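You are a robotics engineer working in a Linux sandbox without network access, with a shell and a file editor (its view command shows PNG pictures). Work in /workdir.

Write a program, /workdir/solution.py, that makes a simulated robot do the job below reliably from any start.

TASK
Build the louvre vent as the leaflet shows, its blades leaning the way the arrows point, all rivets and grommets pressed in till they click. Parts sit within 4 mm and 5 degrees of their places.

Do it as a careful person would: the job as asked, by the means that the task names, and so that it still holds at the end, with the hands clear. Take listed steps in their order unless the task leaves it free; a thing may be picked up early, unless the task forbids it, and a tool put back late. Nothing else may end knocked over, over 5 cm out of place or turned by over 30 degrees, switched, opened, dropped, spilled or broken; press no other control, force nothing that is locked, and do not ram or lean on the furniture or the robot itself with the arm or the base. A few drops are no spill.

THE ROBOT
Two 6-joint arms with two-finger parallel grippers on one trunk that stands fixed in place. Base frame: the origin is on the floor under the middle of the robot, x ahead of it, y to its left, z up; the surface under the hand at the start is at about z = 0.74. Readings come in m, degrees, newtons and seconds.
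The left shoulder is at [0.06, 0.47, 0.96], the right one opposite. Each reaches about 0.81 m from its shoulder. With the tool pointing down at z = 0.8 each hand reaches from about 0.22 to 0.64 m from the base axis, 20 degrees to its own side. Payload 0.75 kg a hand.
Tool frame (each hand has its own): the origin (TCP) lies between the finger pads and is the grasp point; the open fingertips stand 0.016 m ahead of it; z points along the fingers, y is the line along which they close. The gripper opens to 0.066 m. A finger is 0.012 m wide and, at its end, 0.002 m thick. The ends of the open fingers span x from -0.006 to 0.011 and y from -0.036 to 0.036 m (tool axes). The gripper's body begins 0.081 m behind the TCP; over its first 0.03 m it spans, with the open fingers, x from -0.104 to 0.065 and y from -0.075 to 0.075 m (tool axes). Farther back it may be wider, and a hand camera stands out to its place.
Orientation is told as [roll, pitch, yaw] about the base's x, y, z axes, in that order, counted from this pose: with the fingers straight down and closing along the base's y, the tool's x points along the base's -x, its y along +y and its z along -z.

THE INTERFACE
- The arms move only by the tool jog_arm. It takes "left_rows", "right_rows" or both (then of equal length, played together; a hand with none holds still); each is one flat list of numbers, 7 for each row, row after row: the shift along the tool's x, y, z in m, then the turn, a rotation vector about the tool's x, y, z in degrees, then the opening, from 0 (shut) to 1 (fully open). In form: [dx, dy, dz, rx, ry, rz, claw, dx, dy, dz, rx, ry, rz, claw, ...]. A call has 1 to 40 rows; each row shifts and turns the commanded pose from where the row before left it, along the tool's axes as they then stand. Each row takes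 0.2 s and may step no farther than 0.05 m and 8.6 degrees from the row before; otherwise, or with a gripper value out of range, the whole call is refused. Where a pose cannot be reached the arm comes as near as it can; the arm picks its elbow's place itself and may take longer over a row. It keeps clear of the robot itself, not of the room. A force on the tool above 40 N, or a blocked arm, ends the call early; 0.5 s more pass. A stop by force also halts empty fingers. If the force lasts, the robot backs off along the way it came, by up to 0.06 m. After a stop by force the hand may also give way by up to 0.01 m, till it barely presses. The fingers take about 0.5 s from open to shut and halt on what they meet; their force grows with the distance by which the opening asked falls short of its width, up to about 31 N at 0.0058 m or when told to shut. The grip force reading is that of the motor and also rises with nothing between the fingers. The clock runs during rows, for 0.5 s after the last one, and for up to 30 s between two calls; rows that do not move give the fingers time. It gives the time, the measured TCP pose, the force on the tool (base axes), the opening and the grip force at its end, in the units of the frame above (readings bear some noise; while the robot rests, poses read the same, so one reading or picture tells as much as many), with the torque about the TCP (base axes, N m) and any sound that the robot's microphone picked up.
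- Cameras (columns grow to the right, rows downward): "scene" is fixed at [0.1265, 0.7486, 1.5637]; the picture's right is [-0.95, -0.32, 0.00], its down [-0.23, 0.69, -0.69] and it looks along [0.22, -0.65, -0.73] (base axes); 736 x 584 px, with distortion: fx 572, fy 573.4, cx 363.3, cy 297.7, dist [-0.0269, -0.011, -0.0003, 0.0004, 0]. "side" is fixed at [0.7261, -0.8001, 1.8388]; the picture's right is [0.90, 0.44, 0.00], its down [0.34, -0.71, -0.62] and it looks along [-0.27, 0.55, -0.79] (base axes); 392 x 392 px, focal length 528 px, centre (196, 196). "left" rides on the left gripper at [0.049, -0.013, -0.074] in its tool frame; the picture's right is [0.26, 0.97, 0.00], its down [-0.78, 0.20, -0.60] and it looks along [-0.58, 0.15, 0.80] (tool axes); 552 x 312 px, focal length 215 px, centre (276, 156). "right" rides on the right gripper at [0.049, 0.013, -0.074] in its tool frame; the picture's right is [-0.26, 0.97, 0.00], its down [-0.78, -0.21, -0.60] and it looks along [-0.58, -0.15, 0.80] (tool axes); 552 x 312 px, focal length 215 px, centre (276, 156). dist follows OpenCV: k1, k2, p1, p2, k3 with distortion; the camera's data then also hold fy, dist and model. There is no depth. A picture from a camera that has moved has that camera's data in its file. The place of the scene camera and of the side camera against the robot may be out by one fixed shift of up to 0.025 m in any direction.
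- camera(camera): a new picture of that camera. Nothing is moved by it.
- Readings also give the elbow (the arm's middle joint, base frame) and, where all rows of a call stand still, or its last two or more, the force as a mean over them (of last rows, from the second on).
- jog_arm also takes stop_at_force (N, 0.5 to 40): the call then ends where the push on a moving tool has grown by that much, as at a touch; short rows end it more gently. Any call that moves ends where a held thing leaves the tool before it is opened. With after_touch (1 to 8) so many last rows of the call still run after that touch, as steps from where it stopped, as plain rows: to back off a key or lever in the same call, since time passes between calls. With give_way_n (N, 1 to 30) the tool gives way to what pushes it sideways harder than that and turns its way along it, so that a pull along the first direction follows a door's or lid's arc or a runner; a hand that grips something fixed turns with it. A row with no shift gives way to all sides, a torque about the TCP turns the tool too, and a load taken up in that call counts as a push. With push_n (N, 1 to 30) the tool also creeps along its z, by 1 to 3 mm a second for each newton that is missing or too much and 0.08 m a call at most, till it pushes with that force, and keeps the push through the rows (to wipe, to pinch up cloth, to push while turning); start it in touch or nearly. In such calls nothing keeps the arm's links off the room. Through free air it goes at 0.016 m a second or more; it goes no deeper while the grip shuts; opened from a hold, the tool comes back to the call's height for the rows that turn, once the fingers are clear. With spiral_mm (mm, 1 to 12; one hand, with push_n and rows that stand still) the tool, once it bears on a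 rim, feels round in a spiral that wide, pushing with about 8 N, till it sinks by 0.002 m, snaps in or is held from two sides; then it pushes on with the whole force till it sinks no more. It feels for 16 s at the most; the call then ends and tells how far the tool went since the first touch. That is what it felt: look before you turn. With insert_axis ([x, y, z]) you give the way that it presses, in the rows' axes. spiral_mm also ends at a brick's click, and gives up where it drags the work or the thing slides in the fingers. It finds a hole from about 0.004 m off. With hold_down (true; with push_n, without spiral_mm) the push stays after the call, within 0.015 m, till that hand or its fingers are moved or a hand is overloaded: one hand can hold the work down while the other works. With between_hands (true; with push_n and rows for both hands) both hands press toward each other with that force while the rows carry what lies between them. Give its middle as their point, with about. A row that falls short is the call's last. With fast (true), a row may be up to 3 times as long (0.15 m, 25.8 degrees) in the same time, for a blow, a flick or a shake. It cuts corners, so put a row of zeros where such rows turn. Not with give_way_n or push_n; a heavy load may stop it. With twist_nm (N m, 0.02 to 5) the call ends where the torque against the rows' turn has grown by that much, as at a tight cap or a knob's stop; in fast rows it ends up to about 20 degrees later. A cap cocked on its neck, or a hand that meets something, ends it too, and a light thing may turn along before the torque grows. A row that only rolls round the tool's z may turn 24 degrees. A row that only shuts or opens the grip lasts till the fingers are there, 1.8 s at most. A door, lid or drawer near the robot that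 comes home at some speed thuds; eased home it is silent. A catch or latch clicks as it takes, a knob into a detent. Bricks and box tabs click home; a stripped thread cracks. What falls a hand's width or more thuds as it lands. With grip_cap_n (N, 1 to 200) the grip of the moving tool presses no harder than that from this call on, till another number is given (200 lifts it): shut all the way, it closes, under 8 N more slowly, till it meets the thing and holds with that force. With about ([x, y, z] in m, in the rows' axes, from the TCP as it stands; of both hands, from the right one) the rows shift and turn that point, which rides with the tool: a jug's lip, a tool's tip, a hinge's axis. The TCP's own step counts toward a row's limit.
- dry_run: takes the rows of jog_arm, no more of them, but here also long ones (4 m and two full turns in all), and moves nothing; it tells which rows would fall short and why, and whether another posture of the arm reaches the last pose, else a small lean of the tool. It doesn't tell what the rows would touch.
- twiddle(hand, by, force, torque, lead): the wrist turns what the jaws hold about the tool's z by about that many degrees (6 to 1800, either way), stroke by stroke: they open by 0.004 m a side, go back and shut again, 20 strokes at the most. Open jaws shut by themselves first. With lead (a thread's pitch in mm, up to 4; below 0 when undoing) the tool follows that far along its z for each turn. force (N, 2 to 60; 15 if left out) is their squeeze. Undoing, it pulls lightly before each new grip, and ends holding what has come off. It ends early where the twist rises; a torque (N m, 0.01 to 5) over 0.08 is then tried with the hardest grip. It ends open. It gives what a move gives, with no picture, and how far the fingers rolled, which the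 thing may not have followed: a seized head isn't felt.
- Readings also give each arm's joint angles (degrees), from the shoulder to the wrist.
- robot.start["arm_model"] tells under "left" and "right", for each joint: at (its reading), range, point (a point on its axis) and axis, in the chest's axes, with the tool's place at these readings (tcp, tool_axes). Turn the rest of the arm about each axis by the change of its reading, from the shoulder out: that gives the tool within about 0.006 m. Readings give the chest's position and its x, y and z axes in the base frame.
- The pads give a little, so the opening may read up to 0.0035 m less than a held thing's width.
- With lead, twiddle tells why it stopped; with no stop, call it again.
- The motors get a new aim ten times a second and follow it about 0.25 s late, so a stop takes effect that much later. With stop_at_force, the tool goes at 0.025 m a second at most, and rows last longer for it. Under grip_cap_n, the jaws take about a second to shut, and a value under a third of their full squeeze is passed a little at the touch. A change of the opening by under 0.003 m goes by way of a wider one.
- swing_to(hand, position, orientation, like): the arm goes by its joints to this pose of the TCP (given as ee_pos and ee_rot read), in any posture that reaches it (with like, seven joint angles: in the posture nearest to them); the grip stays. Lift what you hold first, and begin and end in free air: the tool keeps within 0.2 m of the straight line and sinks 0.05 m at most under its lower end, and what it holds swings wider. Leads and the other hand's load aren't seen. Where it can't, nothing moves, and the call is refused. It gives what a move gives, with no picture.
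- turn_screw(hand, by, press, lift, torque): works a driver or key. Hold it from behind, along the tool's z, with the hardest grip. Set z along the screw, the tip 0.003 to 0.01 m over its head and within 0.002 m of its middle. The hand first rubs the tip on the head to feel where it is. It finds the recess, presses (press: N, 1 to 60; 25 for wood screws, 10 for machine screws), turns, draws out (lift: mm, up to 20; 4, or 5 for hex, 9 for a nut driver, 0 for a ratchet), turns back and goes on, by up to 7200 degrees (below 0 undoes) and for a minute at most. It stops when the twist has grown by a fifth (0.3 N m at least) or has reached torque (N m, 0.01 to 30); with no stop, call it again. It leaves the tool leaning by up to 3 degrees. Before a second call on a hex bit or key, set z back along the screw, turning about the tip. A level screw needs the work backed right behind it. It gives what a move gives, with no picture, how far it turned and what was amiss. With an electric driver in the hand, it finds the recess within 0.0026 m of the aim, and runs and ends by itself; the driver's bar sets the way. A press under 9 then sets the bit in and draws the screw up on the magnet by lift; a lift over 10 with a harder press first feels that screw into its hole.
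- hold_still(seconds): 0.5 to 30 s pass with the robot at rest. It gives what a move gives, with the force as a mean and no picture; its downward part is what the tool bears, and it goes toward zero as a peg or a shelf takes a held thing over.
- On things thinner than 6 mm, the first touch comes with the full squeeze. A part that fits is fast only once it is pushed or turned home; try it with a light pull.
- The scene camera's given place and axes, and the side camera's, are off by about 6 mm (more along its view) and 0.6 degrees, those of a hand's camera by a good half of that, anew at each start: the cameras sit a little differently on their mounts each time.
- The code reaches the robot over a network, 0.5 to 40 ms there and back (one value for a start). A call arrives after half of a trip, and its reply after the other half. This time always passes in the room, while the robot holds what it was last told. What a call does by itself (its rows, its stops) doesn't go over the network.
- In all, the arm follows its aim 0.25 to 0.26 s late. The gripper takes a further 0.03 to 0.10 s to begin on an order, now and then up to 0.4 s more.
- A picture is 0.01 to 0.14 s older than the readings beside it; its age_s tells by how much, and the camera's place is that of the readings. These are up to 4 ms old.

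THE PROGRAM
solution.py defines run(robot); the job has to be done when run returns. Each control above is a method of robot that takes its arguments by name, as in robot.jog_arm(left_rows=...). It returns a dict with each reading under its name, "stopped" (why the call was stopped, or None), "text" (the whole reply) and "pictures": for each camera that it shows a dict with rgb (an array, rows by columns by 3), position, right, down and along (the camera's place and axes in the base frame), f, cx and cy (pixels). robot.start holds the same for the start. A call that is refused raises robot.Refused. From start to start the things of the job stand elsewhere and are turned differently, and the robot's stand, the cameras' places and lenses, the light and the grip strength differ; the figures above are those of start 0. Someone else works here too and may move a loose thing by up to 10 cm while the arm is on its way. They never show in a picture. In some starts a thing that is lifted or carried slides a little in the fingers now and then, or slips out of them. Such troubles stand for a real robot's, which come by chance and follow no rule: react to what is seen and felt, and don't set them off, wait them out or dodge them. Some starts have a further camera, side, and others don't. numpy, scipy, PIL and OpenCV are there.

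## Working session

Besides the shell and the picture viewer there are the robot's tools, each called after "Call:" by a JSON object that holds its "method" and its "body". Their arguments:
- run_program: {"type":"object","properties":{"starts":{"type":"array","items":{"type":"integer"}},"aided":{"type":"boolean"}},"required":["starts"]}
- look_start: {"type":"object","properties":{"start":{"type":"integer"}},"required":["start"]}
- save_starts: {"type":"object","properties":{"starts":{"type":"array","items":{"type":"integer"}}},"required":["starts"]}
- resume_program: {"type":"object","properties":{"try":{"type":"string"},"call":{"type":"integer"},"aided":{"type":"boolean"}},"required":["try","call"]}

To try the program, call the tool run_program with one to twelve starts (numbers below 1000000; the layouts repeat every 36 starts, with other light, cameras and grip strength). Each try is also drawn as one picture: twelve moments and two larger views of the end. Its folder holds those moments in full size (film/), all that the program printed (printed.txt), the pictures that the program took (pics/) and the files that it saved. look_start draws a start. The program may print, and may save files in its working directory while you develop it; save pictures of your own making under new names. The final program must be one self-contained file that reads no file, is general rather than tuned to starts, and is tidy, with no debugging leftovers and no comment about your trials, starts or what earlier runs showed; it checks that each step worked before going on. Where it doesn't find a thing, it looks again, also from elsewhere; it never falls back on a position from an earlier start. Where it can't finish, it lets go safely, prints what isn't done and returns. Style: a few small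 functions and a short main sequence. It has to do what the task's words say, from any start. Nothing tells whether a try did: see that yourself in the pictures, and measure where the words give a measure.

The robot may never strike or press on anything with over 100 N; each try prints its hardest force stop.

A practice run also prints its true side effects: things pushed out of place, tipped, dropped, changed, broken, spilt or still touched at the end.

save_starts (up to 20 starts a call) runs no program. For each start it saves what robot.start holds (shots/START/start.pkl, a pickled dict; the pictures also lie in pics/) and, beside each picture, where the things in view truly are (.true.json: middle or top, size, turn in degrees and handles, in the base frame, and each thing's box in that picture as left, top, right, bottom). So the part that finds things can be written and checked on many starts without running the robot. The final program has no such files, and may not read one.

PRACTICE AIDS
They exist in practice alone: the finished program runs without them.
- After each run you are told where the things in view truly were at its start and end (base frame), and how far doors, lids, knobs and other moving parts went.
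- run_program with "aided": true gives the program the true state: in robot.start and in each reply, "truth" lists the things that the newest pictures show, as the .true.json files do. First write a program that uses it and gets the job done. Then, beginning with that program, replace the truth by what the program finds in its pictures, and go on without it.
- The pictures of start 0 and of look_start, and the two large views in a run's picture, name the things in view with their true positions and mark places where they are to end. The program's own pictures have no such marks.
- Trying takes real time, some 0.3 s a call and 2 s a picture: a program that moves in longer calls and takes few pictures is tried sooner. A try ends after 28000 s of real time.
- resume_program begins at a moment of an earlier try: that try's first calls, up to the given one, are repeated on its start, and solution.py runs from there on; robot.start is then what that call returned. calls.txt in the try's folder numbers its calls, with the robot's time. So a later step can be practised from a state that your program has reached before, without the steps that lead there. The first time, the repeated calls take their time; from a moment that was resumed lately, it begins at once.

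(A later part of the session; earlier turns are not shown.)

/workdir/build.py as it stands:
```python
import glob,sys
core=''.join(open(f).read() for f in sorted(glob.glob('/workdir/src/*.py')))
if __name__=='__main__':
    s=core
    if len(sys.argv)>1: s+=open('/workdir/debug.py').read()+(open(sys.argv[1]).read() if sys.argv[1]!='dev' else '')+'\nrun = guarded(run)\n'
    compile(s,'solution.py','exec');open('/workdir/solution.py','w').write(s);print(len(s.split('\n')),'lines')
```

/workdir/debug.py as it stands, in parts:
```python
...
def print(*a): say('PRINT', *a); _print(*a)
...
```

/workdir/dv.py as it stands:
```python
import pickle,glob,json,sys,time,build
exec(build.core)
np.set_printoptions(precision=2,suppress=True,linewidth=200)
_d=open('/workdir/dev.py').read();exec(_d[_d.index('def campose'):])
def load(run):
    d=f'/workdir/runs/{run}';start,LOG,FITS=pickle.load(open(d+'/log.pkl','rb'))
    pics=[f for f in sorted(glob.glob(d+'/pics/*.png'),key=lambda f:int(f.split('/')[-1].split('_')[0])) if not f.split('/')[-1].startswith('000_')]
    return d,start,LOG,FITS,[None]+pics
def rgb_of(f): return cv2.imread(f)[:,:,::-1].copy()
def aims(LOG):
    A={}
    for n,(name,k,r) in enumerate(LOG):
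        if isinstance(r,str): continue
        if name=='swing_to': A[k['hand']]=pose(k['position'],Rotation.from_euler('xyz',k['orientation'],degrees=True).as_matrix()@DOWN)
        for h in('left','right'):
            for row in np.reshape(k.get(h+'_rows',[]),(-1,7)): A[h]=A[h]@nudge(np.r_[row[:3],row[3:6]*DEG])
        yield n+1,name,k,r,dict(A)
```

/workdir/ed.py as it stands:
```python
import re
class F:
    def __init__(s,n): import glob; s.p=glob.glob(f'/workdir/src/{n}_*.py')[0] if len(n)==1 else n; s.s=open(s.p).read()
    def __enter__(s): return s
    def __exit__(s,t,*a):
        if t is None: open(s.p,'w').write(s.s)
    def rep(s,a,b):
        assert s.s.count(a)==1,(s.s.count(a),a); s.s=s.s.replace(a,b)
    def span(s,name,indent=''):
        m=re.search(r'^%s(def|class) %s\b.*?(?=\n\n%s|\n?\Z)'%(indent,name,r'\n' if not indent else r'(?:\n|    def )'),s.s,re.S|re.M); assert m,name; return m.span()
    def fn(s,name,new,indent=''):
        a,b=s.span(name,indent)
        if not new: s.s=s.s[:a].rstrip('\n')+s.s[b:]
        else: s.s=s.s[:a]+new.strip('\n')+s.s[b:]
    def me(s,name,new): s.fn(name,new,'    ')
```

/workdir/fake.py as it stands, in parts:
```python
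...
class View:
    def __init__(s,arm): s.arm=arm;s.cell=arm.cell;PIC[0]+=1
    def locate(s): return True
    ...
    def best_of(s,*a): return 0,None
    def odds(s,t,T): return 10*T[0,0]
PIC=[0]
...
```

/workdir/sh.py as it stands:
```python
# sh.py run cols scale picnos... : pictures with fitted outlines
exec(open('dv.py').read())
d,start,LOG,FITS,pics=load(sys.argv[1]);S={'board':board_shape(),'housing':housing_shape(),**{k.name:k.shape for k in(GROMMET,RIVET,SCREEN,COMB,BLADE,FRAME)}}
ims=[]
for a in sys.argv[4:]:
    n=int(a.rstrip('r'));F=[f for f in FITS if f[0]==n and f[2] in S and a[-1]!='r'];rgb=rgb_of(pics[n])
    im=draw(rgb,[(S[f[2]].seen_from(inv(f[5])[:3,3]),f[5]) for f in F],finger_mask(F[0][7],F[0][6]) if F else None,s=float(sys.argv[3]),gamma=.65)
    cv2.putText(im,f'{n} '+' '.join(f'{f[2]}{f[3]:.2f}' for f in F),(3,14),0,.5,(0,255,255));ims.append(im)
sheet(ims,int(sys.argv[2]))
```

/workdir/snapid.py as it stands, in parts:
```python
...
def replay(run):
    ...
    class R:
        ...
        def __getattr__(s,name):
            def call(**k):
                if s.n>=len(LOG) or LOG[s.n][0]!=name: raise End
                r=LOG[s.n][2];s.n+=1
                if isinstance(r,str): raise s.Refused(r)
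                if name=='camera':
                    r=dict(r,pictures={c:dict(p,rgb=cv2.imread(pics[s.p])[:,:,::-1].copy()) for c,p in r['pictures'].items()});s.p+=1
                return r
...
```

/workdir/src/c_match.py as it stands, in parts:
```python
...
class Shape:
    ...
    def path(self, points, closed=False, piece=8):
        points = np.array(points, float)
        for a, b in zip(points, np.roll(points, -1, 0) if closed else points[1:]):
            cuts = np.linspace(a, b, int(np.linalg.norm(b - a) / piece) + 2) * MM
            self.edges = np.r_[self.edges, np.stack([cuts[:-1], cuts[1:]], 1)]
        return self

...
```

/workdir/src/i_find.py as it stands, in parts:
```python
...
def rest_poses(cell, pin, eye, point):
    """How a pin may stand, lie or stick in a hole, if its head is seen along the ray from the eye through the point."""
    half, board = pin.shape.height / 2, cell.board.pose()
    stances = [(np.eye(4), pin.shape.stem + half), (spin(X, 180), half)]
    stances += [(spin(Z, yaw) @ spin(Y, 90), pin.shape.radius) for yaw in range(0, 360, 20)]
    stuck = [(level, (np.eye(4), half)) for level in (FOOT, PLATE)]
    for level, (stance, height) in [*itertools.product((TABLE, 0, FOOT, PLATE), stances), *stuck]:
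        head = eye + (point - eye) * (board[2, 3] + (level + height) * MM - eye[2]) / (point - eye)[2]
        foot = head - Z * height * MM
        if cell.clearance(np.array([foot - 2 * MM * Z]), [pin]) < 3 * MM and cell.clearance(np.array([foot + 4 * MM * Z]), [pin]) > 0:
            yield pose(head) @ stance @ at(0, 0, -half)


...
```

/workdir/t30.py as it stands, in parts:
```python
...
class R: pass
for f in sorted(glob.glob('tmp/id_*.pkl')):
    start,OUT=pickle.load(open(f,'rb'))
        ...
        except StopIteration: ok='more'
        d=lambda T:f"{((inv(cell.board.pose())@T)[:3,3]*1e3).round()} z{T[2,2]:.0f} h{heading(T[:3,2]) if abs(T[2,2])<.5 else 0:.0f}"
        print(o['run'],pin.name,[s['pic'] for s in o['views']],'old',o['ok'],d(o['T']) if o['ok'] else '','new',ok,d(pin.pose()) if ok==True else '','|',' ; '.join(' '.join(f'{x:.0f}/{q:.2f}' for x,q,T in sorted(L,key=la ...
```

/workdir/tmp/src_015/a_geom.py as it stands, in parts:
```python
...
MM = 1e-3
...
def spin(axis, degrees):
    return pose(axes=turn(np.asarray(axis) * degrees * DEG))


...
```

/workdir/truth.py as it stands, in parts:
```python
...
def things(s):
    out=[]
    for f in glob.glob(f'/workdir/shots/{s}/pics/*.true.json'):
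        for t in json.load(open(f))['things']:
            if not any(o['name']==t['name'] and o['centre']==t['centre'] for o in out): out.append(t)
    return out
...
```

```bash
cd /workdir && export OMP_NUM_THREADS=1 OPENBLAS_NUM_THREADS=1; pkill -f snapid.py; timeout 560 python3 t30.py 2>&1 | cut -c1-230
```

```text
014_start13 rivet [10, 11] old True [-28. 211.  12.] z1 h0 new True [-28. 211.  12.] z1 h0 | 17/0.65 8/0.45 8/0.46 ; 17/0.68
014_start13 rivet [12, 13] old True [-171.  463.   -5.] z0 h-89 new True [-171.  463.   -5.] z0 h-89 | 17/0.68 17/0.68 11/0.48 ; 18/0.65 18/0.65 11/0.53
014_start13 rivet [14, 15] old True [-83. 163.  12.] z1 h0 new True [-83. 163.  12.] z1 h0 | 16/0.61 9/0.44 9/0.45 ; 17/0.66
014_start13 rivet [17, 18] old True [-147.  441.    0.] z1 h0 new True [-147.  441.   -0.] z1 h0 | 16/0.66 10/0.48 9/0.46 ; 18/0.67 6/0.46 3/0.36
014_start13 rivet [32, 33] old True [-179.  115.    7.] z-0 h-178 new True [-179.  115.    7.] z-0 h-178 | 15/0.66 11/0.58 11/0.59 ; 18/0.68 17/0.64 10/0.50
014_start2 rivet [10, 11] old True [-96. 345.  12.] z1 h0 new True [-96. 345.  12.] z1 h0 | 15/0.65 9/0.49 9/0.47 ; 13/0.63 9/0.52 -1/0.27
014_start2 rivet [12, 13] old True [-71. 289.  12.] z1 h0 new True [-71. 289.  12.] z1 h0 | 15/0.63 9/0.47 8/0.46 ; 14/0.64 1/0.31
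014_start2 rivet [14, 15] old True [-240.   33.   12.] z1 h0 new True [-240.   33.   12.] z1 h0 | 11/0.57 9/0.45 7/0.46 ; 14/0.64
014_start2 rivet [17, 18] old True [-94. 433.  -0.] z1 h0 new True [-93. 433.  -1.] z1 h0 | 14/0.64 9/0.46 7/0.45 ; 13/0.62
014_start26 rivet [10, 11] old True [-243.  215.   12.] z1 h0 new True [-243.  215.   12.] z1 h0 | 16/0.62 8/0.44 7/0.44 ; 17/0.66
014_start26 rivet [12, 13] old True [-250.   64.   -0.] z1 h0 new True [-250.   64.   -0.] z1 h0 | 15/0.64 ; 18/0.65
014_start26 rivet [14] old False  new False  | 
014_start26 rivet [16, 17] old True [-127.  437.   -1.] z-1 h0 new True [-127.  437.   -2.] z-1 h0 | 16/0.62 14/0.61 8/0.44 ; 17/0.61 13/0.60 6/0.41
014_start26 rivet [18] old False  new False  | 
014_start26 rivet [20, 21] old True [-154.  575.   -5.] z-0 h-79 new True [-154.  576.   -5.] z-0 h-78 | 16/0.66 16/0.67 11/0.55 ; 17/0.64 17/0.63 11/0.56
014_start3 rivet [10, 11] old True [-219.  387.   13.] z1 h0 new True [-219.  387.   13.] z1 h0 | 16/0.63 16/0.62 11/0.46 ; 17/0.62 4/0.37
014_start3 rivet [12, 13] old True [-38. 408.   1.] z1 h0 new True [-38. 408.   1.] z1 h0 | 16/0.62 10/0.47 9/0.48 ; 17/0.64 2/0.32
014_start3 rivet [14, 15] old True [-227.  128.   12.] z1 h0 new True [-227.  128.   12.] z1 h0 | 18/0.66 10/0.49 9/0.48 ; 18/0.69 7/0.48 2/0.34
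014_start3 rivet [16, 17] old True [-112.  288.    8.] z-0 h1 new True [-112.  288.    8.] z-0 h1 | 23/0.70 23/0.69 23/0.68 ; 23/0.67 23/0.68 23/0.67
014_start34 rivet [10, 11] old True [-223.  471.   -6.] z-0 h-91 new True [-223.  471.   -6.] z-0 h-91 | 21/0.69 20/0.69 13/0.50 ; 24/0.68 24/0.68 17/0.52
014_start34 rivet [12, 13] old True [-206.  134.   12.] z1 h0 new True [-206.  134.   12.] z1 h0 | 20/0.67 11/0.47 10/0.43 ; 21/0.69 8/0.45
014_start34 rivet [14] old False  new False  | 
014_start34 rivet [16, 17] old True [-108.  435.    1.] z1 h0 new True [-108.  435.    0.] z1 h0 | 20/0.66 14/0.49 9/0.46 ; 20/0.67 4/0.35
014_start34 rivet [18] old False  new False  | 
014_start34 rivet [20] old False  new False  | 
014_start34 rivet [22] old False  new False  | 
014_start34 rivet [25, 26] old False  new False  | 9/0.53 ; 1/0.34
014_start34 rivet [27] old False  new False  | 
014_start34 rivet [29, 30] old True [166.  -9.  -5.] z0 h46 new True [170.  -5.  -2.] z-1 h0 | 10/0.54 9/0.53 9/0.51 ; 10/0.55 10/0.55 10/0.57
015_start102 rivet [10, 11] old True [-213.  445.   -5.] z0 h-73 new True [-213.  445.   -5.] z0 h-72 | 14/0.61 14/0.64 10/0.47 ; 21/0.66 21/0.66 10/0.47
015_start102 rivet [12, 13] old True [-239.  264.   12.] z1 h0 new True [-239.  264.   12.] z1 h0 | 16/0.63 9/0.44 9/0.45 ; 17/0.66
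015_start102 rivet [14, 15] old True [-252.  351.    0.] z1 h0 new True [-252.  351.    0.] z1 h0 | 12/0.59 6/0.42 5/0.37 ; 11/0.63
015_start102 rivet [19, 20] old True [-162.  133.   12.] z1 h0 new True [-162.  133.   12.] z1 h0 | 16/0.63 10/0.51 10/0.45 ; 18/0.69 8/0.48
015_start102 rivet [57, 58] old True [-150.  353.   24.] z-1 h0 new True [-153.  356.   22.] z1 h0 | 15/0.62 14/0.62 14/0.56 ; 15/0.64 14/0.65 9/0.49
015_start102 rivet [387] old False  new more  | 1/0.52 1/0.33 1/0.30
015_start102 rivet [389, 390] old False  new False  | 2/0.32 2/0.33 1/0.27
015_start102 rivet [391] old False  new False  | 
015_start102 rivet [393, 394] old False  new False  | 3/0.44 1/0.41 1/0.00
015_start102 rivet [396] old False  new False  | 
015_start102 rivet [398] old False  new False  | 
015_start102 rivet [399] old False  new False  | -1/0.23
015_start102 rivet [402] old False  new False  | 
015_start102 rivet [403] old False  new False  | 
015_start102 rivet [404] old False  new False  | 
015_start102 rivet [405] old False  new False  | 
015_start102 rivet [406] old False  new False  | 
015_start102 rivet [407] old False  new False  | 
015_start102 rivet [409] old False  new False  | 1/0.25 1/0.27 0/0.25
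015_start102 rivet [410] old False  new False  | 
015_start74 rivet [10, 11] old True [-96. 346.  12.] z1 h0 new True [-96. 346.  12.] z1 h0 | 18/0.66 11/0.49 10/0.44 ; 16/0.66 7/0.49 2/0.30
015_start74 rivet [12, 13] old True [-71. 289.  12.] z1 h0 new True [-71. 289.  12.] z1 h0 | 18/0.67 11/0.48 10/0.48 ; 16/0.66 7/0.48 3/0.30
015_start74 rivet [14, 15] old True [-240.   33.   12.] z1 h0 new True [-240.   33.   12.] z1 h0 | 13/0.62 11/0.51 11/0.51 ; 13/0.66 2/0.35 1/0.29
015_start74 rivet [17] old False  new False  | 
015_start74 rivet [18] old False  new False  | 
015_start74 rivet [20, 21] old True [-80. 486.  -2.] z-1 h0 new True [-79. 486.  -3.] z-1 h0 | 16/0.61 14/0.61 8/0.46 ; 19/0.65 14/0.59 8/0.45
015_start83 rivet [10, 11] old True [-189.  452.   -4.] z0 h-82 new True [-190.  452.   -4.] z-0 h-82 | 17/0.66 17/0.67 16/0.67 ; 19/0.66 19/0.66 19/0.66
015_start83 rivet [12, 13] old True [-109.  413.    1.] z1 h0 new True [-109.  413.    0.] z1 h0 | 16/0.64 9/0.47 9/0.46 ; 17/0.66
015_start83 rivet [14, 15] old True [-111.  246.    8.] z0 h0 new True [-111.  246.    8.] z0 h-1 | 21/0.66 20/0.68 19/0.67 ; 18/0.64 18/0.63 17/0.62
015_start83 rivet [17, 18] old True [-164.  445.    1.] z1 h0 new True [-164.  445.    0.] z1 h0 | 16/0.66 10/0.50 8/0.48 ; 17/0.68 8/0.50 2/0.32
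015_start83 rivet [23, 24] old True [-189.  452.   -4.] z0 h-83 new True [-189.  452.   -4.] z-0 h-83 | 17/0.68 17/0.67 11/0.53 ; 18/0.65 18/0.65 10/0.55
015_start85 rivet [10, 11] old True [-27. 211.  12.] z1 h0 new True [-27. 211.  12.] z1 h0 | 18/0.66 11/0.48 11/0.48 ; 18/0.68 7/0.49 1/0.34
015_start85 rivet [12, 13] old True [-171.  463.   -4.] z-0 h-89 new True [-171.  463.   -4.] z-0 h-89 | 17/0.67 17/0.67 13/0.50 ; 17/0.64 16/0.63 12/0.53
015_start85 rivet [15, 16] old True [-148.  441.    0.] z1 h0 new True [-147.  441.   -0.] z1 h0 | 17/0.66 10/0.49 10/0.50 ; 17/0.67 8/0.48 3/0.40
015_start85 rivet [18, 19] old True [-82. 163.  12.] z1 h0 new True [-82. 163.  12.] z1 h0 | 18/0.66 9/0.48 9/0.50 ; 18/0.68 4/0.35 2/0.31
015_start85 rivet [296, 297] old True [-166.  147.    7.] z0 h58 new False  | 14/0.61 13/0.58 13/0.51 ; 15/0.51 13/0.48 10/0.51
015_start85 rivet [306, 307] old True [  17. -279.    7.] z-0 h116 new True [  16. -279.    7.] z-0 h116 | 18/0.67 17/0.65 10/0.45 ; 20/0.68 19/0.67 12/0.51
015_start98 rivet [10, 11] old True [-243.  216.   12.] z1 h0 new True [-243.  215.   12.] z1 h0 | 18/0.65 10/0.45 9/0.46 ; 20/0.70
015_start98 rivet [12, 13] old True [-250.   64.   -0.] z1 h0 new True [-250.   64.   -0.] z1 h0 | 17/0.65 8/0.41 7/0.42 ; 21/0.70
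015_start98 rivet [14, 15] old True [-166.  495.   -5.] z-0 h-51 new True [-166.  495.   -5.] z-0 h-51 | 13/0.65 13/0.64 12/0.50 ; 24/0.69 24/0.69 10/0.52
015_start98 rivet [16] old False  new False  | 
015_start98 rivet [18, 19] old True [-128.  436.   -2.] z-1 h0 new True [-127.  436.   -2.] z-1 h0 | 20/0.66 17/0.62 11/0.49 ; 20/0.64 15/0.61 7/0.43
```

```bash
cd /workdir && export OMP_NUM_THREADS=1 OPENBLAS_NUM_THREADS=1; sed -i "s/if s.n>=len(LOG) or LOG\[s.n\]\[0\]!=name: raise End/if s.n>=len(LOG) or LOG[s.n][0]!=name or s.p>150: raise End/" snapid.py; (timeout 500 python3 snapid.py 015_start97 > tmp/o1.txt 2>&1 &) ; python3 sh.py 015_start85 2 1.4 296r 297r; cp tmp/a.png tmp/b.png; python3 sh.py 015_start102 2 1.4 57r 58r; python3 -c "
import cv2,numpy as np
cv2.imwrite('tmp/a.png',np.vstack([cv2.imread('tmp/b.png'),cv2.imread('tmp/a.png')]))"
```

```text
(no output)
```

View /workdir/tmp/a.png

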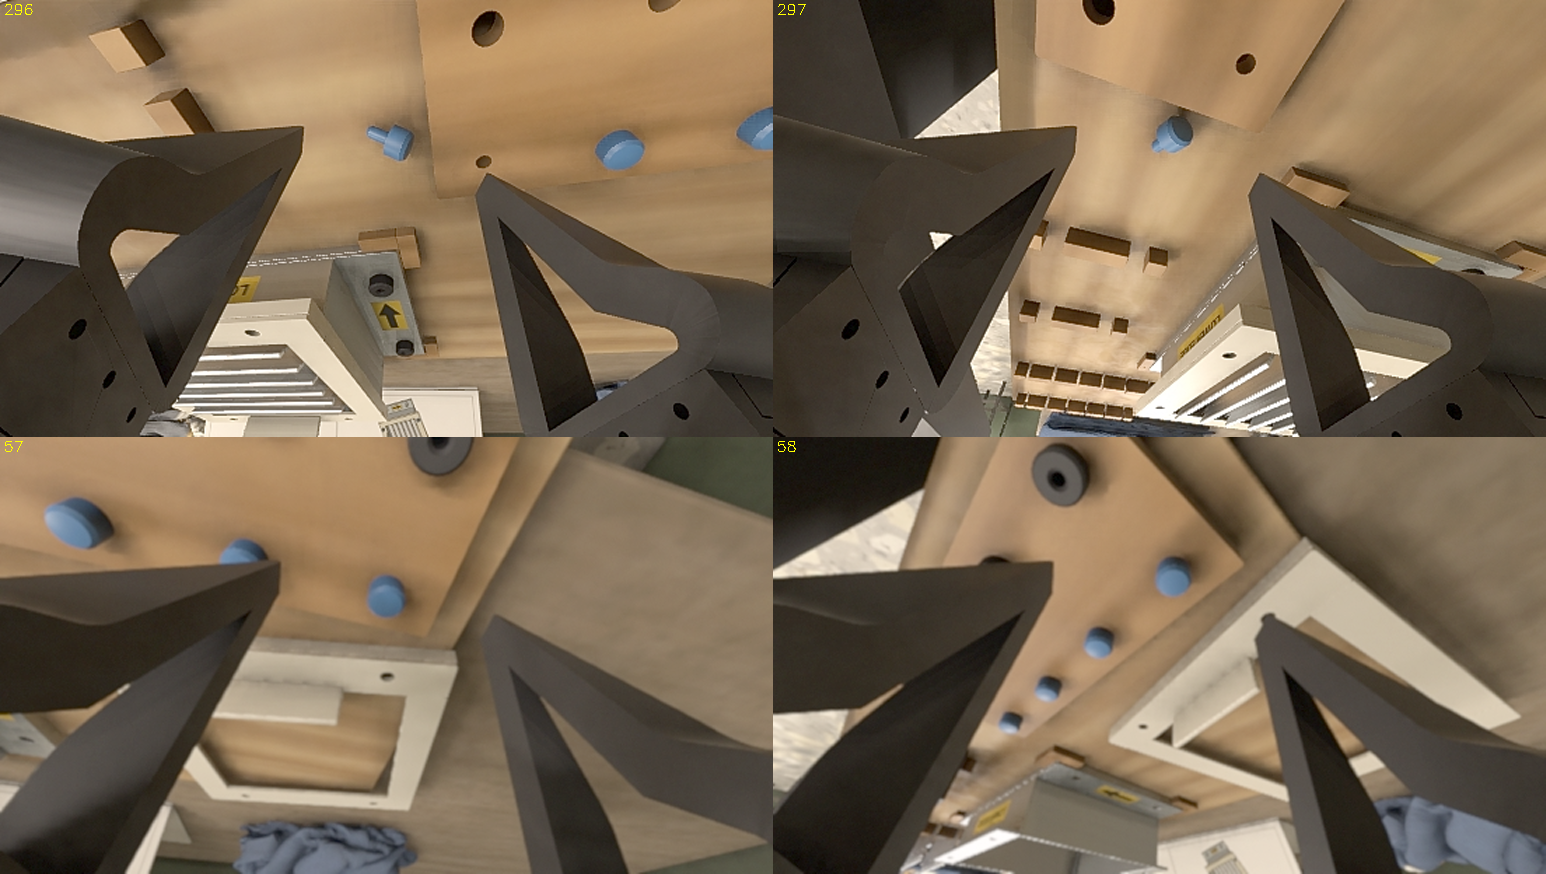

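```bash
cd /workdir && export OMP_NUM_THREADS=1 OPENBLAS_NUM_THREADS=1; cat > tmp/p3.py <<'EOF'
import sys; sys.path.insert(0,'/workdir')
from ed import F
with F('i') as f:
    f.rep('''    stances += [(spin(Z, yaw) @ spin(Y, 90), pin.shape.radius) for yaw in range(0, 360, 20)]
''','''    stances += [(spin(Z, yaw) @ spin(Y, tilt), pin.shape.radius + lift) for yaw in range(0, 360, 20) for tilt, lift in ((90, 0), (68, 1.3))]
''')
    f.rep('foot + 4 * MM * Z','foot + 2.5 * MM * Z')
EOF
python3 tmp/p3.py; sed -i "s/for f in sorted(glob.glob('tmp\/id_\*.pkl')):/for f in [f'tmp\/id_{a}.pkl' for a in sys.argv[1:]]:/; s/z{T\[2,2\]:.0f}/z{T[2,2]:.1f}/" t30.py; timeout 560 python3 t30.py 015_start85 014_start34 015_start102 014_start26 015_start97 2>&1 | grep -v "new False  | $" | cut -c1-230
```

```text
015_start85 rivet [10, 11] old True [-27. 211.  12.] z1.0 h0 new True [-27. 211.  12.] z1.0 h0 | 18/0.66 11/0.48 11/0.48 ; 18/0.68 8/0.45 7/0.49
015_start85 rivet [12, 13] old True [-171.  463.   -4.] z-0.0 h-89 new True [-171.  463.   -4.] z-0.0 h-89 | 17/0.67 17/0.67 13/0.50 ; 17/0.64 16/0.63 12/0.53
015_start85 rivet [15, 16] old True [-148.  441.    0.] z1.0 h0 new True [-147.  441.   -0.] z1.0 h0 | 17/0.66 10/0.49 10/0.50 ; 17/0.67 8/0.48 6/0.40
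015_start85 rivet [18, 19] old True [-82. 163.  12.] z1.0 h0 new True [-82. 163.  12.] z1.0 h0 | 18/0.66 11/0.51 9/0.48 ; 18/0.68 5/0.38 4/0.35
015_start85 rivet [296, 297] old True [-166.  147.    7.] z0.0 h58 new True [-165.  148.    7.] z0.4 h67 | 19/0.68 19/0.67 14/0.61 ; 20/0.69 20/0.69 15/0.51
015_start85 rivet [306, 307] old True [  17. -279.    7.] z-0.0 h116 new True [  16. -279.    7.] z-0.0 h116 | 18/0.67 17/0.65 10/0.45 ; 20/0.68 19/0.67 12/0.51
014_start34 rivet [10, 11] old True [-223.  471.   -6.] z-0.0 h-91 new True [-223.  471.   -6.] z-0.0 h-91 | 21/0.69 20/0.69 13/0.50 ; 24/0.68 24/0.68 17/0.52
014_start34 rivet [12, 13] old True [-206.  134.   12.] z1.0 h0 new True [-206.  134.   12.] z1.0 h0 | 20/0.67 11/0.51 11/0.49 ; 21/0.69 6/0.39 4/0.30
014_start34 rivet [16, 17] old True [-108.  435.    1.] z1.0 h0 new True [-108.  435.    0.] z1.0 h0 | 20/0.66 14/0.49 11/0.47 ; 20/0.67 7/0.43 5/0.39
014_start34 rivet [25, 26] old False  new False  | 9/0.53 ; 1/0.34
014_start34 rivet [29, 30] old True [166.  -9.  -5.] z0.0 h46 new True [170.  -5.  -2.] z-1.0 h0 | 10/0.54 10/0.57 9/0.53 ; 10/0.55 10/0.55 10/0.57
015_start102 rivet [10, 11] old True [-213.  445.   -5.] z0.0 h-73 new True [-213.  445.   -5.] z0.0 h-72 | 14/0.61 14/0.64 10/0.47 ; 21/0.66 21/0.66 10/0.47
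015_start102 rivet [12, 13] old True [-239.  264.   12.] z1.0 h0 new True [-239.  264.   12.] z1.0 h0 | 16/0.63 9/0.44 9/0.45 ; 17/0.66 3/0.41
015_start102 rivet [14, 15] old True [-252.  351.    0.] z1.0 h0 new True [-252.  351.    0.] z1.0 h0 | 12/0.59 7/0.42 6/0.42 ; 11/0.63
015_start102 rivet [19, 20] old True [-162.  133.   12.] z1.0 h0 new True [-162.  133.   12.] z1.0 h0 | 16/0.63 10/0.51 10/0.45 ; 18/0.69 8/0.48 5/0.38
015_start102 rivet [57, 58] old True [-150.  353.   24.] z-1.0 h0 new True [-150.  353.   14.] z1.0 h0 | 14/0.62 14/0.56 12/0.54 ; 14/0.65 9/0.49 9/0.51
015_start102 rivet [387] old False  new more  | 1/0.45 1/0.41 1/0.52
015_start102 rivet [389, 390] old False  new False  | 2/0.40 2/0.32 2/0.33
015_start102 rivet [393, 394] old False  new False  | 3/0.44 2/0.40 2/0.41
015_start102 rivet [399] old False  new False  | 1/0.28 1/0.23 0/0.27
015_start102 rivet [409] old False  new False  | 1/0.22 1/0.24 1/0.25
014_start26 rivet [10, 11] old True [-243.  215.   12.] z1.0 h0 new True [-243.  215.   12.] z1.0 h0 | 16/0.62 11/0.49 10/0.49 ; 17/0.66 7/0.46 6/0.43
014_start26 rivet [12, 13] old True [-250.   64.   -0.] z1.0 h0 new True [-250.   64.   -0.] z1.0 h0 | 15/0.64 7/0.43 6/0.45 ; 18/0.65
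014_start26 rivet [16, 17] old True [-127.  437.   -1.] z-1.0 h0 new True [-127.  437.   -2.] z-1.0 h0 | 16/0.62 14/0.61 11/0.55 ; 17/0.61 13/0.60 11/0.52
014_start26 rivet [20, 21] old True [-154.  575.   -5.] z-0.0 h-79 new True [-154.  576.   -5.] z-0.0 h-78 | 16/0.66 16/0.67 11/0.55 ; 17/0.64 17/0.63 11/0.56
Traceback (most recent call last):
  File "/workdir/t30.py", line 5, in <module>
    start,OUT=pickle.load(open(f,'rb'))
                          ~~~~^^^^^^^^
FileNotFoundError: [Errno 2] No such file or directory: 'tmp/id_015_start97.pkl'
```

```bash
cd /workdir && export OMP_NUM_THREADS=1 OPENBLAS_NUM_THREADS=1; sed -i 's/    def __init__(s,arm): s.arm=arm;s.cell=arm.cell;PIC\[0\]+=1/    def __init__(s,arm): s.arm=arm;s.cell=arm.cell;s.located=True;PIC[0]+=1/; s/def odds(s,t,T): return 10\*T\[0,0\]/def odds(s,t,T): return 10*(inv(t.pose())@T)[0,0]/' fake.py; timeout 400 python3 fake.py 2 34 2>&1 | cut -c1-250; cat tmp/o1.txt; timeout 150 python3 t30.py 015_start97 2>&1 | grep -v "new False  | $" | cut -c1-230
```

```text
2 sim 880 calls 379 pics 267 nearest hands 22@175 cpu 78 r28/58/88 l28/51/-97 r28/58/88 l28/44/-96 l28/44/-96 l28/44/-96 l28/44/-86 l28/44/-86 l28/44/-96 r28/44/86
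34 sim 858 calls 360 pics 257 nearest hands 34@280 cpu 193 l28/51/-87 l28/58/-88 l28/58/-88 l28/58/-98 l28/44/-96 l28/44/-96 l34/50/-87 l34/50/-87 l28/51/-87 r28/44/86
015_start97 267 18
015_start97 rivet [10, 11] old True [-86. 227.  12.] z1.0 h0 new True [-86. 227.  12.] z1.0 h0 | 18/0.67 10/0.45 10/0.47 ; 19/0.68 10/0.50 7/0.44
015_start97 rivet [12, 13] old True [-174.  447.    0.] z1.0 h0 new True [-174.  447.   -0.] z1.0 h0 | 16/0.64 11/0.49 9/0.44 ; 18/0.67 7/0.47 5/0.39
015_start97 rivet [14, 15] old True [-257.  325.    0.] z1.0 h0 new True [-257.  325.    0.] z1.0 h0 | 14/0.62 9/0.46 9/0.47 ; 14/0.65
015_start97 rivet [16, 17] old True [-237.  212.   12.] z1.0 h0 new True [-237.  212.   12.] z1.0 h0 | 16/0.61 9/0.44 9/0.49 ; 18/0.68 6/0.39 -1/0.38
015_start97 grommet [48, 49] old False  new False  | 13/0.55 13/0.54 13/0.52 ; 4/0.50 3/0.40 2/0.41
015_start97 grommet [55, 56] old False  new False  | 10/0.48 10/0.50 9/0.50 ; 2/0.45 1/0.35 1/0.39
015_start97 grommet [58, 59] old True [-14. 113.  23.] z0.0 h75 new False  | 11/0.53 11/0.52 11/0.53 ; 9/0.47 5/0.43 5/0.41
015_start97 grommet [67, 68] old True [-179.   72.    9.] z-0.0 h-100 new False  | 11/0.53 10/0.50 10/0.52 ; 10/0.47 9/0.45 8/0.46
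```

```bash
cd /workdir && export OMP_NUM_THREADS=1 OPENBLAS_NUM_THREADS=1; cat truth.py; python3 - <<'EOF'
from truth import things
import numpy as np
np.set_printoptions(precision=3,suppress=True)
for s in range(36):
    T=things(s);h=[t for t in T if 'housing' in t['name']]
    cb=sorted([t for t in T if 'comb' in t['name']],key=lambda t:-t['centre'][0])[0];B=cb['centre']+[.155,0,0]
    print(s,' '.join(f"({(t['centre']-B)[0]*1e3:.0f},{(t['centre']-B)[1]*1e3:.0f},{t['centre'][2]*1e3-752:.0f} t{t['tilt']:.0f})" for t in T if 'rivet' in t['name']))
EOF
python3 sh.py 014_start34 2 1.4 29r 30r 31r 32r
```

```text
import json,glob,pickle,numpy as np
def things(s):
    out=[]
    for f in glob.glob(f'/workdir/shots/{s}/pics/*.true.json'):
        for t in json.load(open(f))['things']:
            if not any(o['name']==t['name'] and o['centre']==t['centre'] for o in out): out.append(t)
    return out
if __name__=='__main__':
  for s in range(36):
    T=things(s)
    d=pickle.load(open(f'shots/{s}/start.pkl','rb'))
    names=sorted(set(t['name'] for t in T))
    print('START',s,list(d['pictures']),d['left_ee_pos'],d['right_ee_pos'],d['chest position'], np.round(d['pictures']['scene']['position'],2))
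    for n in names:
        L=[t for t in T if t['name']==n]
        if n=='louvre blade': L=sorted(L,key=lambda t:t['centre'][0]); L=[L[0],L[-1]]
        print('  ',n[:12],' '.join(f"{t['centre'][0]:.3f},{t['centre'][1]:.3f},{t['centre'][2]:.3f}/{t['yaw']:.0f}"+(f"t{t['tilt']}" if t['tilt'] else '') for t in L))Traceback (most recent call last):
  File "<stdin>", line 7, in <module>
  File "<stdin>", line 7, in <genexpr>
TypeError: unsupported operand type(s) for -: 'list' and 'list'
```

View /workdir/tmp/a.png

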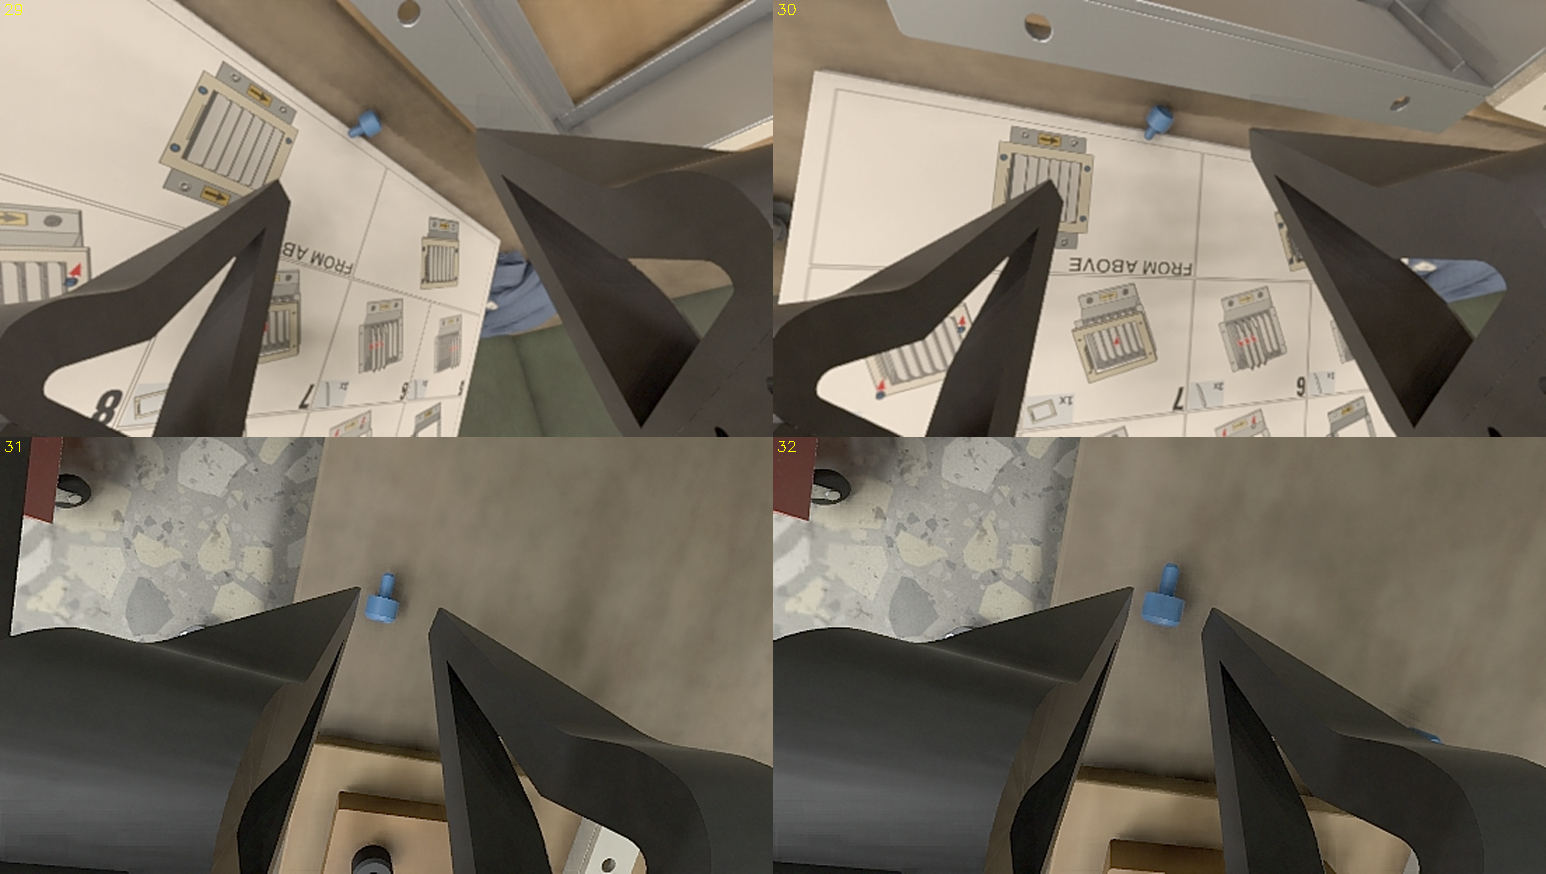

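```bash
cd /workdir && export OMP_NUM_THREADS=1 OPENBLAS_NUM_THREADS=1; cat > tmp/p4.py <<'EOF'
import sys; sys.path.insert(0,'/workdir')
from ed import F
with F('i') as f:
    f.rep('''    stances += [(spin(Z, yaw) @ spin(Y, tilt), pin.shape.radius + lift) for yaw in range(0, 360, 20) for tilt, lift in ((90, 0), (68, 1.3))]
''','''    stances += [(spin(Z, yaw) @ spin(Y, 90 + tilt), pin.shape.radius + abs(tilt) / 17) for yaw in range(0, 360, 20) for tilt in (0, -22, 22)]
''')
EOF
python3 tmp/p4.py; time python3 t30.py 014_start34 014_start26 2>&1 | grep -v "new False  | $" | cut -c1-230; python3 build.py dev; cp -r src tmp/src_016
```

```text
014_start34 rivet [10, 11] old True [-223.  471.   -6.] z-0.0 h-91 new True [-223.  471.   -6.] z-0.0 h-91 | 21/0.69 20/0.69 15/0.58 ; 24/0.68 24/0.68 18/0.57
014_start34 rivet [12, 13] old True [-206.  134.   12.] z1.0 h0 new True [-206.  134.   12.] z1.0 h0 | 20/0.67 12/0.52 11/0.50 ; 21/0.69 6/0.39 2/0.32
014_start34 rivet [16, 17] old True [-108.  435.    1.] z1.0 h0 new True [-108.  435.    0.] z1.0 h0 | 20/0.66 14/0.49 13/0.49 ; 20/0.67 7/0.38 6/0.38
014_start34 rivet [25, 26] old False  new False  | 9/0.53 ; 1/0.34
014_start34 rivet [29, 30] old True [166.  -9.  -5.] z0.0 h46 new True [170.  -5.  -2.] z-1.0 h0 | 12/0.60 10/0.63 10/0.54 ; 10/0.55 10/0.57 9/0.53
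014_start26 rivet [10, 11] old True [-243.  215.   12.] z1.0 h0 new True [-243.  215.   12.] z1.0 h0 | 16/0.62 12/0.49 11/0.49 ; 17/0.66 9/0.47 7/0.46
014_start26 rivet [12, 13] old True [-250.   64.   -0.] z1.0 h0 new True [-250.   64.   -0.] z1.0 h0 | 15/0.64 10/0.51 9/0.45 ; 18/0.65 10/0.53 5/0.44
014_start26 rivet [16, 17] old True [-127.  437.   -1.] z-1.0 h0 new True [-127.  437.   -2.] z-1.0 h0 | 16/0.62 14/0.61 13/0.52 ; 17/0.61 13/0.60 10/0.52
014_start26 rivet [20, 21] old True [-154.  575.   -5.] z-0.0 h-79 new True [-154.  576.   -5.] z-0.0 h-78 | 16/0.66 16/0.67 15/0.59 ; 17/0.64 17/0.63 13/0.54
1680 lines
real	0m42.357s
user	0m42.019s
sys	0m0.368s
```

```bash
cd /workdir && python3 - <<'EOF'
from truth import things
import numpy as np
for s in range(36):
    T=things(s)
    cb=sorted([t for t in T if 'comb' in t['name']],key=lambda t:-t['centre'][0])[0];B=np.array(cb['centre'])+[.155,0,0]
    print(s,' '.join(f"({(t['centre']-B)[0]*1e3:.0f},{(t['centre']-B)[1]*1e3:.0f},{t['centre'][2]*1e3-752:.0f} t{t['tilt']:.0f})" for t in T if 'rivet' in t['name']))
EOF
```

```text
0 (-253,277,-1 t0) (-119,171,11 t0) (12,199,11 t0)
1 (-49,390,11 t0) (-204,139,11 t0) (-254,178,-1 t0)
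2 (-96,346,11 t0) (-93,435,-1 t0) (-71,289,11 t0)
3 (-227,128,11 t0) (-218,388,11 t0) (-112,288,7 t90)
4 (-191,437,-1 t0) (-129,124,11 t0) (-236,414,-1 t0)
5 (-251,374,-1 t0) (-161,140,11 t0) (-238,191,11 t0)
6 (-110,179,11 t0) (-238,54,11 t0) (-225,416,-1 t0)
7 (-113,317,11 t0) (-236,311,11 t0) (-205,413,-1 t0)
8 (-186,404,-1 t0) (-128,443,-1 t0) (-122,381,11 t0)
9 (-200,444,-1 t0) (-255,438,-1 t0) (-221,114,11 t0)
10 (-249,52,-1 t0) (122,194,11 t0) (-243,165,11 t0)
11 (-112,246,7 t90) (-108,414,-1 t0) (-189,454,-5 t90)
12 (-188,390,11 t0) (-187,122,11 t0) (-240,289,11 t0)
13 (-27,211,11 t0) (-82,163,11 t0) (-171,464,-5 t90)
14 (-251,313,-1 t0) (-144,445,-1 t0) (-20,188,11 t0)
15 (-162,145,11 t0) (-100,428,-1 t0) (-200,147,11 t0)
16 (-209,155,11 t0) (-79,411,-1 t0) (-128,131,11 t0)
17 (-100,412,-1 t0) (-156,396,11 t0) (-250,240,-1 t0)
18 (-122,382,11 t0) (-243,124,11 t0) (-172,397,11 t0)
19 (-215,122,11 t0) (35,209,11 t0) (72,215,11 t0)
20 (-243,419,-1 t0) (-244,301,11 t0) (-7,160,11 t0)
21 (-256,351,-1 t0) (-121,346,11 t0) (-76,407,-1 t0)
22 (-237,406,-1 t0) (-64,166,11 t0) (45,196,11 t0)
23 (-188,118,11 t0) (-115,436,-1 t0) (-221,406,-1 t0)
24 (-66,416,-1 t0) (-179,390,11 t0) (-244,160,11 t0)
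25 (-86,227,11 t0) (-257,326,-1 t0) (-173,448,-1 t0)
26 (-166,497,-4 t90) (-250,65,-1 t0) (-128,437,-1 t180)
27 (-235,410,-1 t0) (-179,390,11 t0) (-249,178,-1 t0)
28 (-215,116,11 t0) (85,166,11 t0) (-77,164,11 t0)
29 (-244,227,11 t0) (-243,287,11 t0) (-127,143,11 t0)
30 (-212,446,-5 t90) (-162,133,11 t0) (-252,351,-1 t0)
31 (-213,450,-1 t0) (-205,114,11 t0) (-241,335,11 t0)
32 (55,164,11 t0) (-121,441,-1 t0) (-42,407,-1 t0)
33 (-218,437,-1 t0) (-188,146,11 t0) (-157,393,11 t0)
34 (-223,473,-5 t90) (-108,435,-1 t0) (-206,134,11 t0)
35 (-244,134,11 t0) (-147,429,-1 t0) (-252,6,-1 t0)
```

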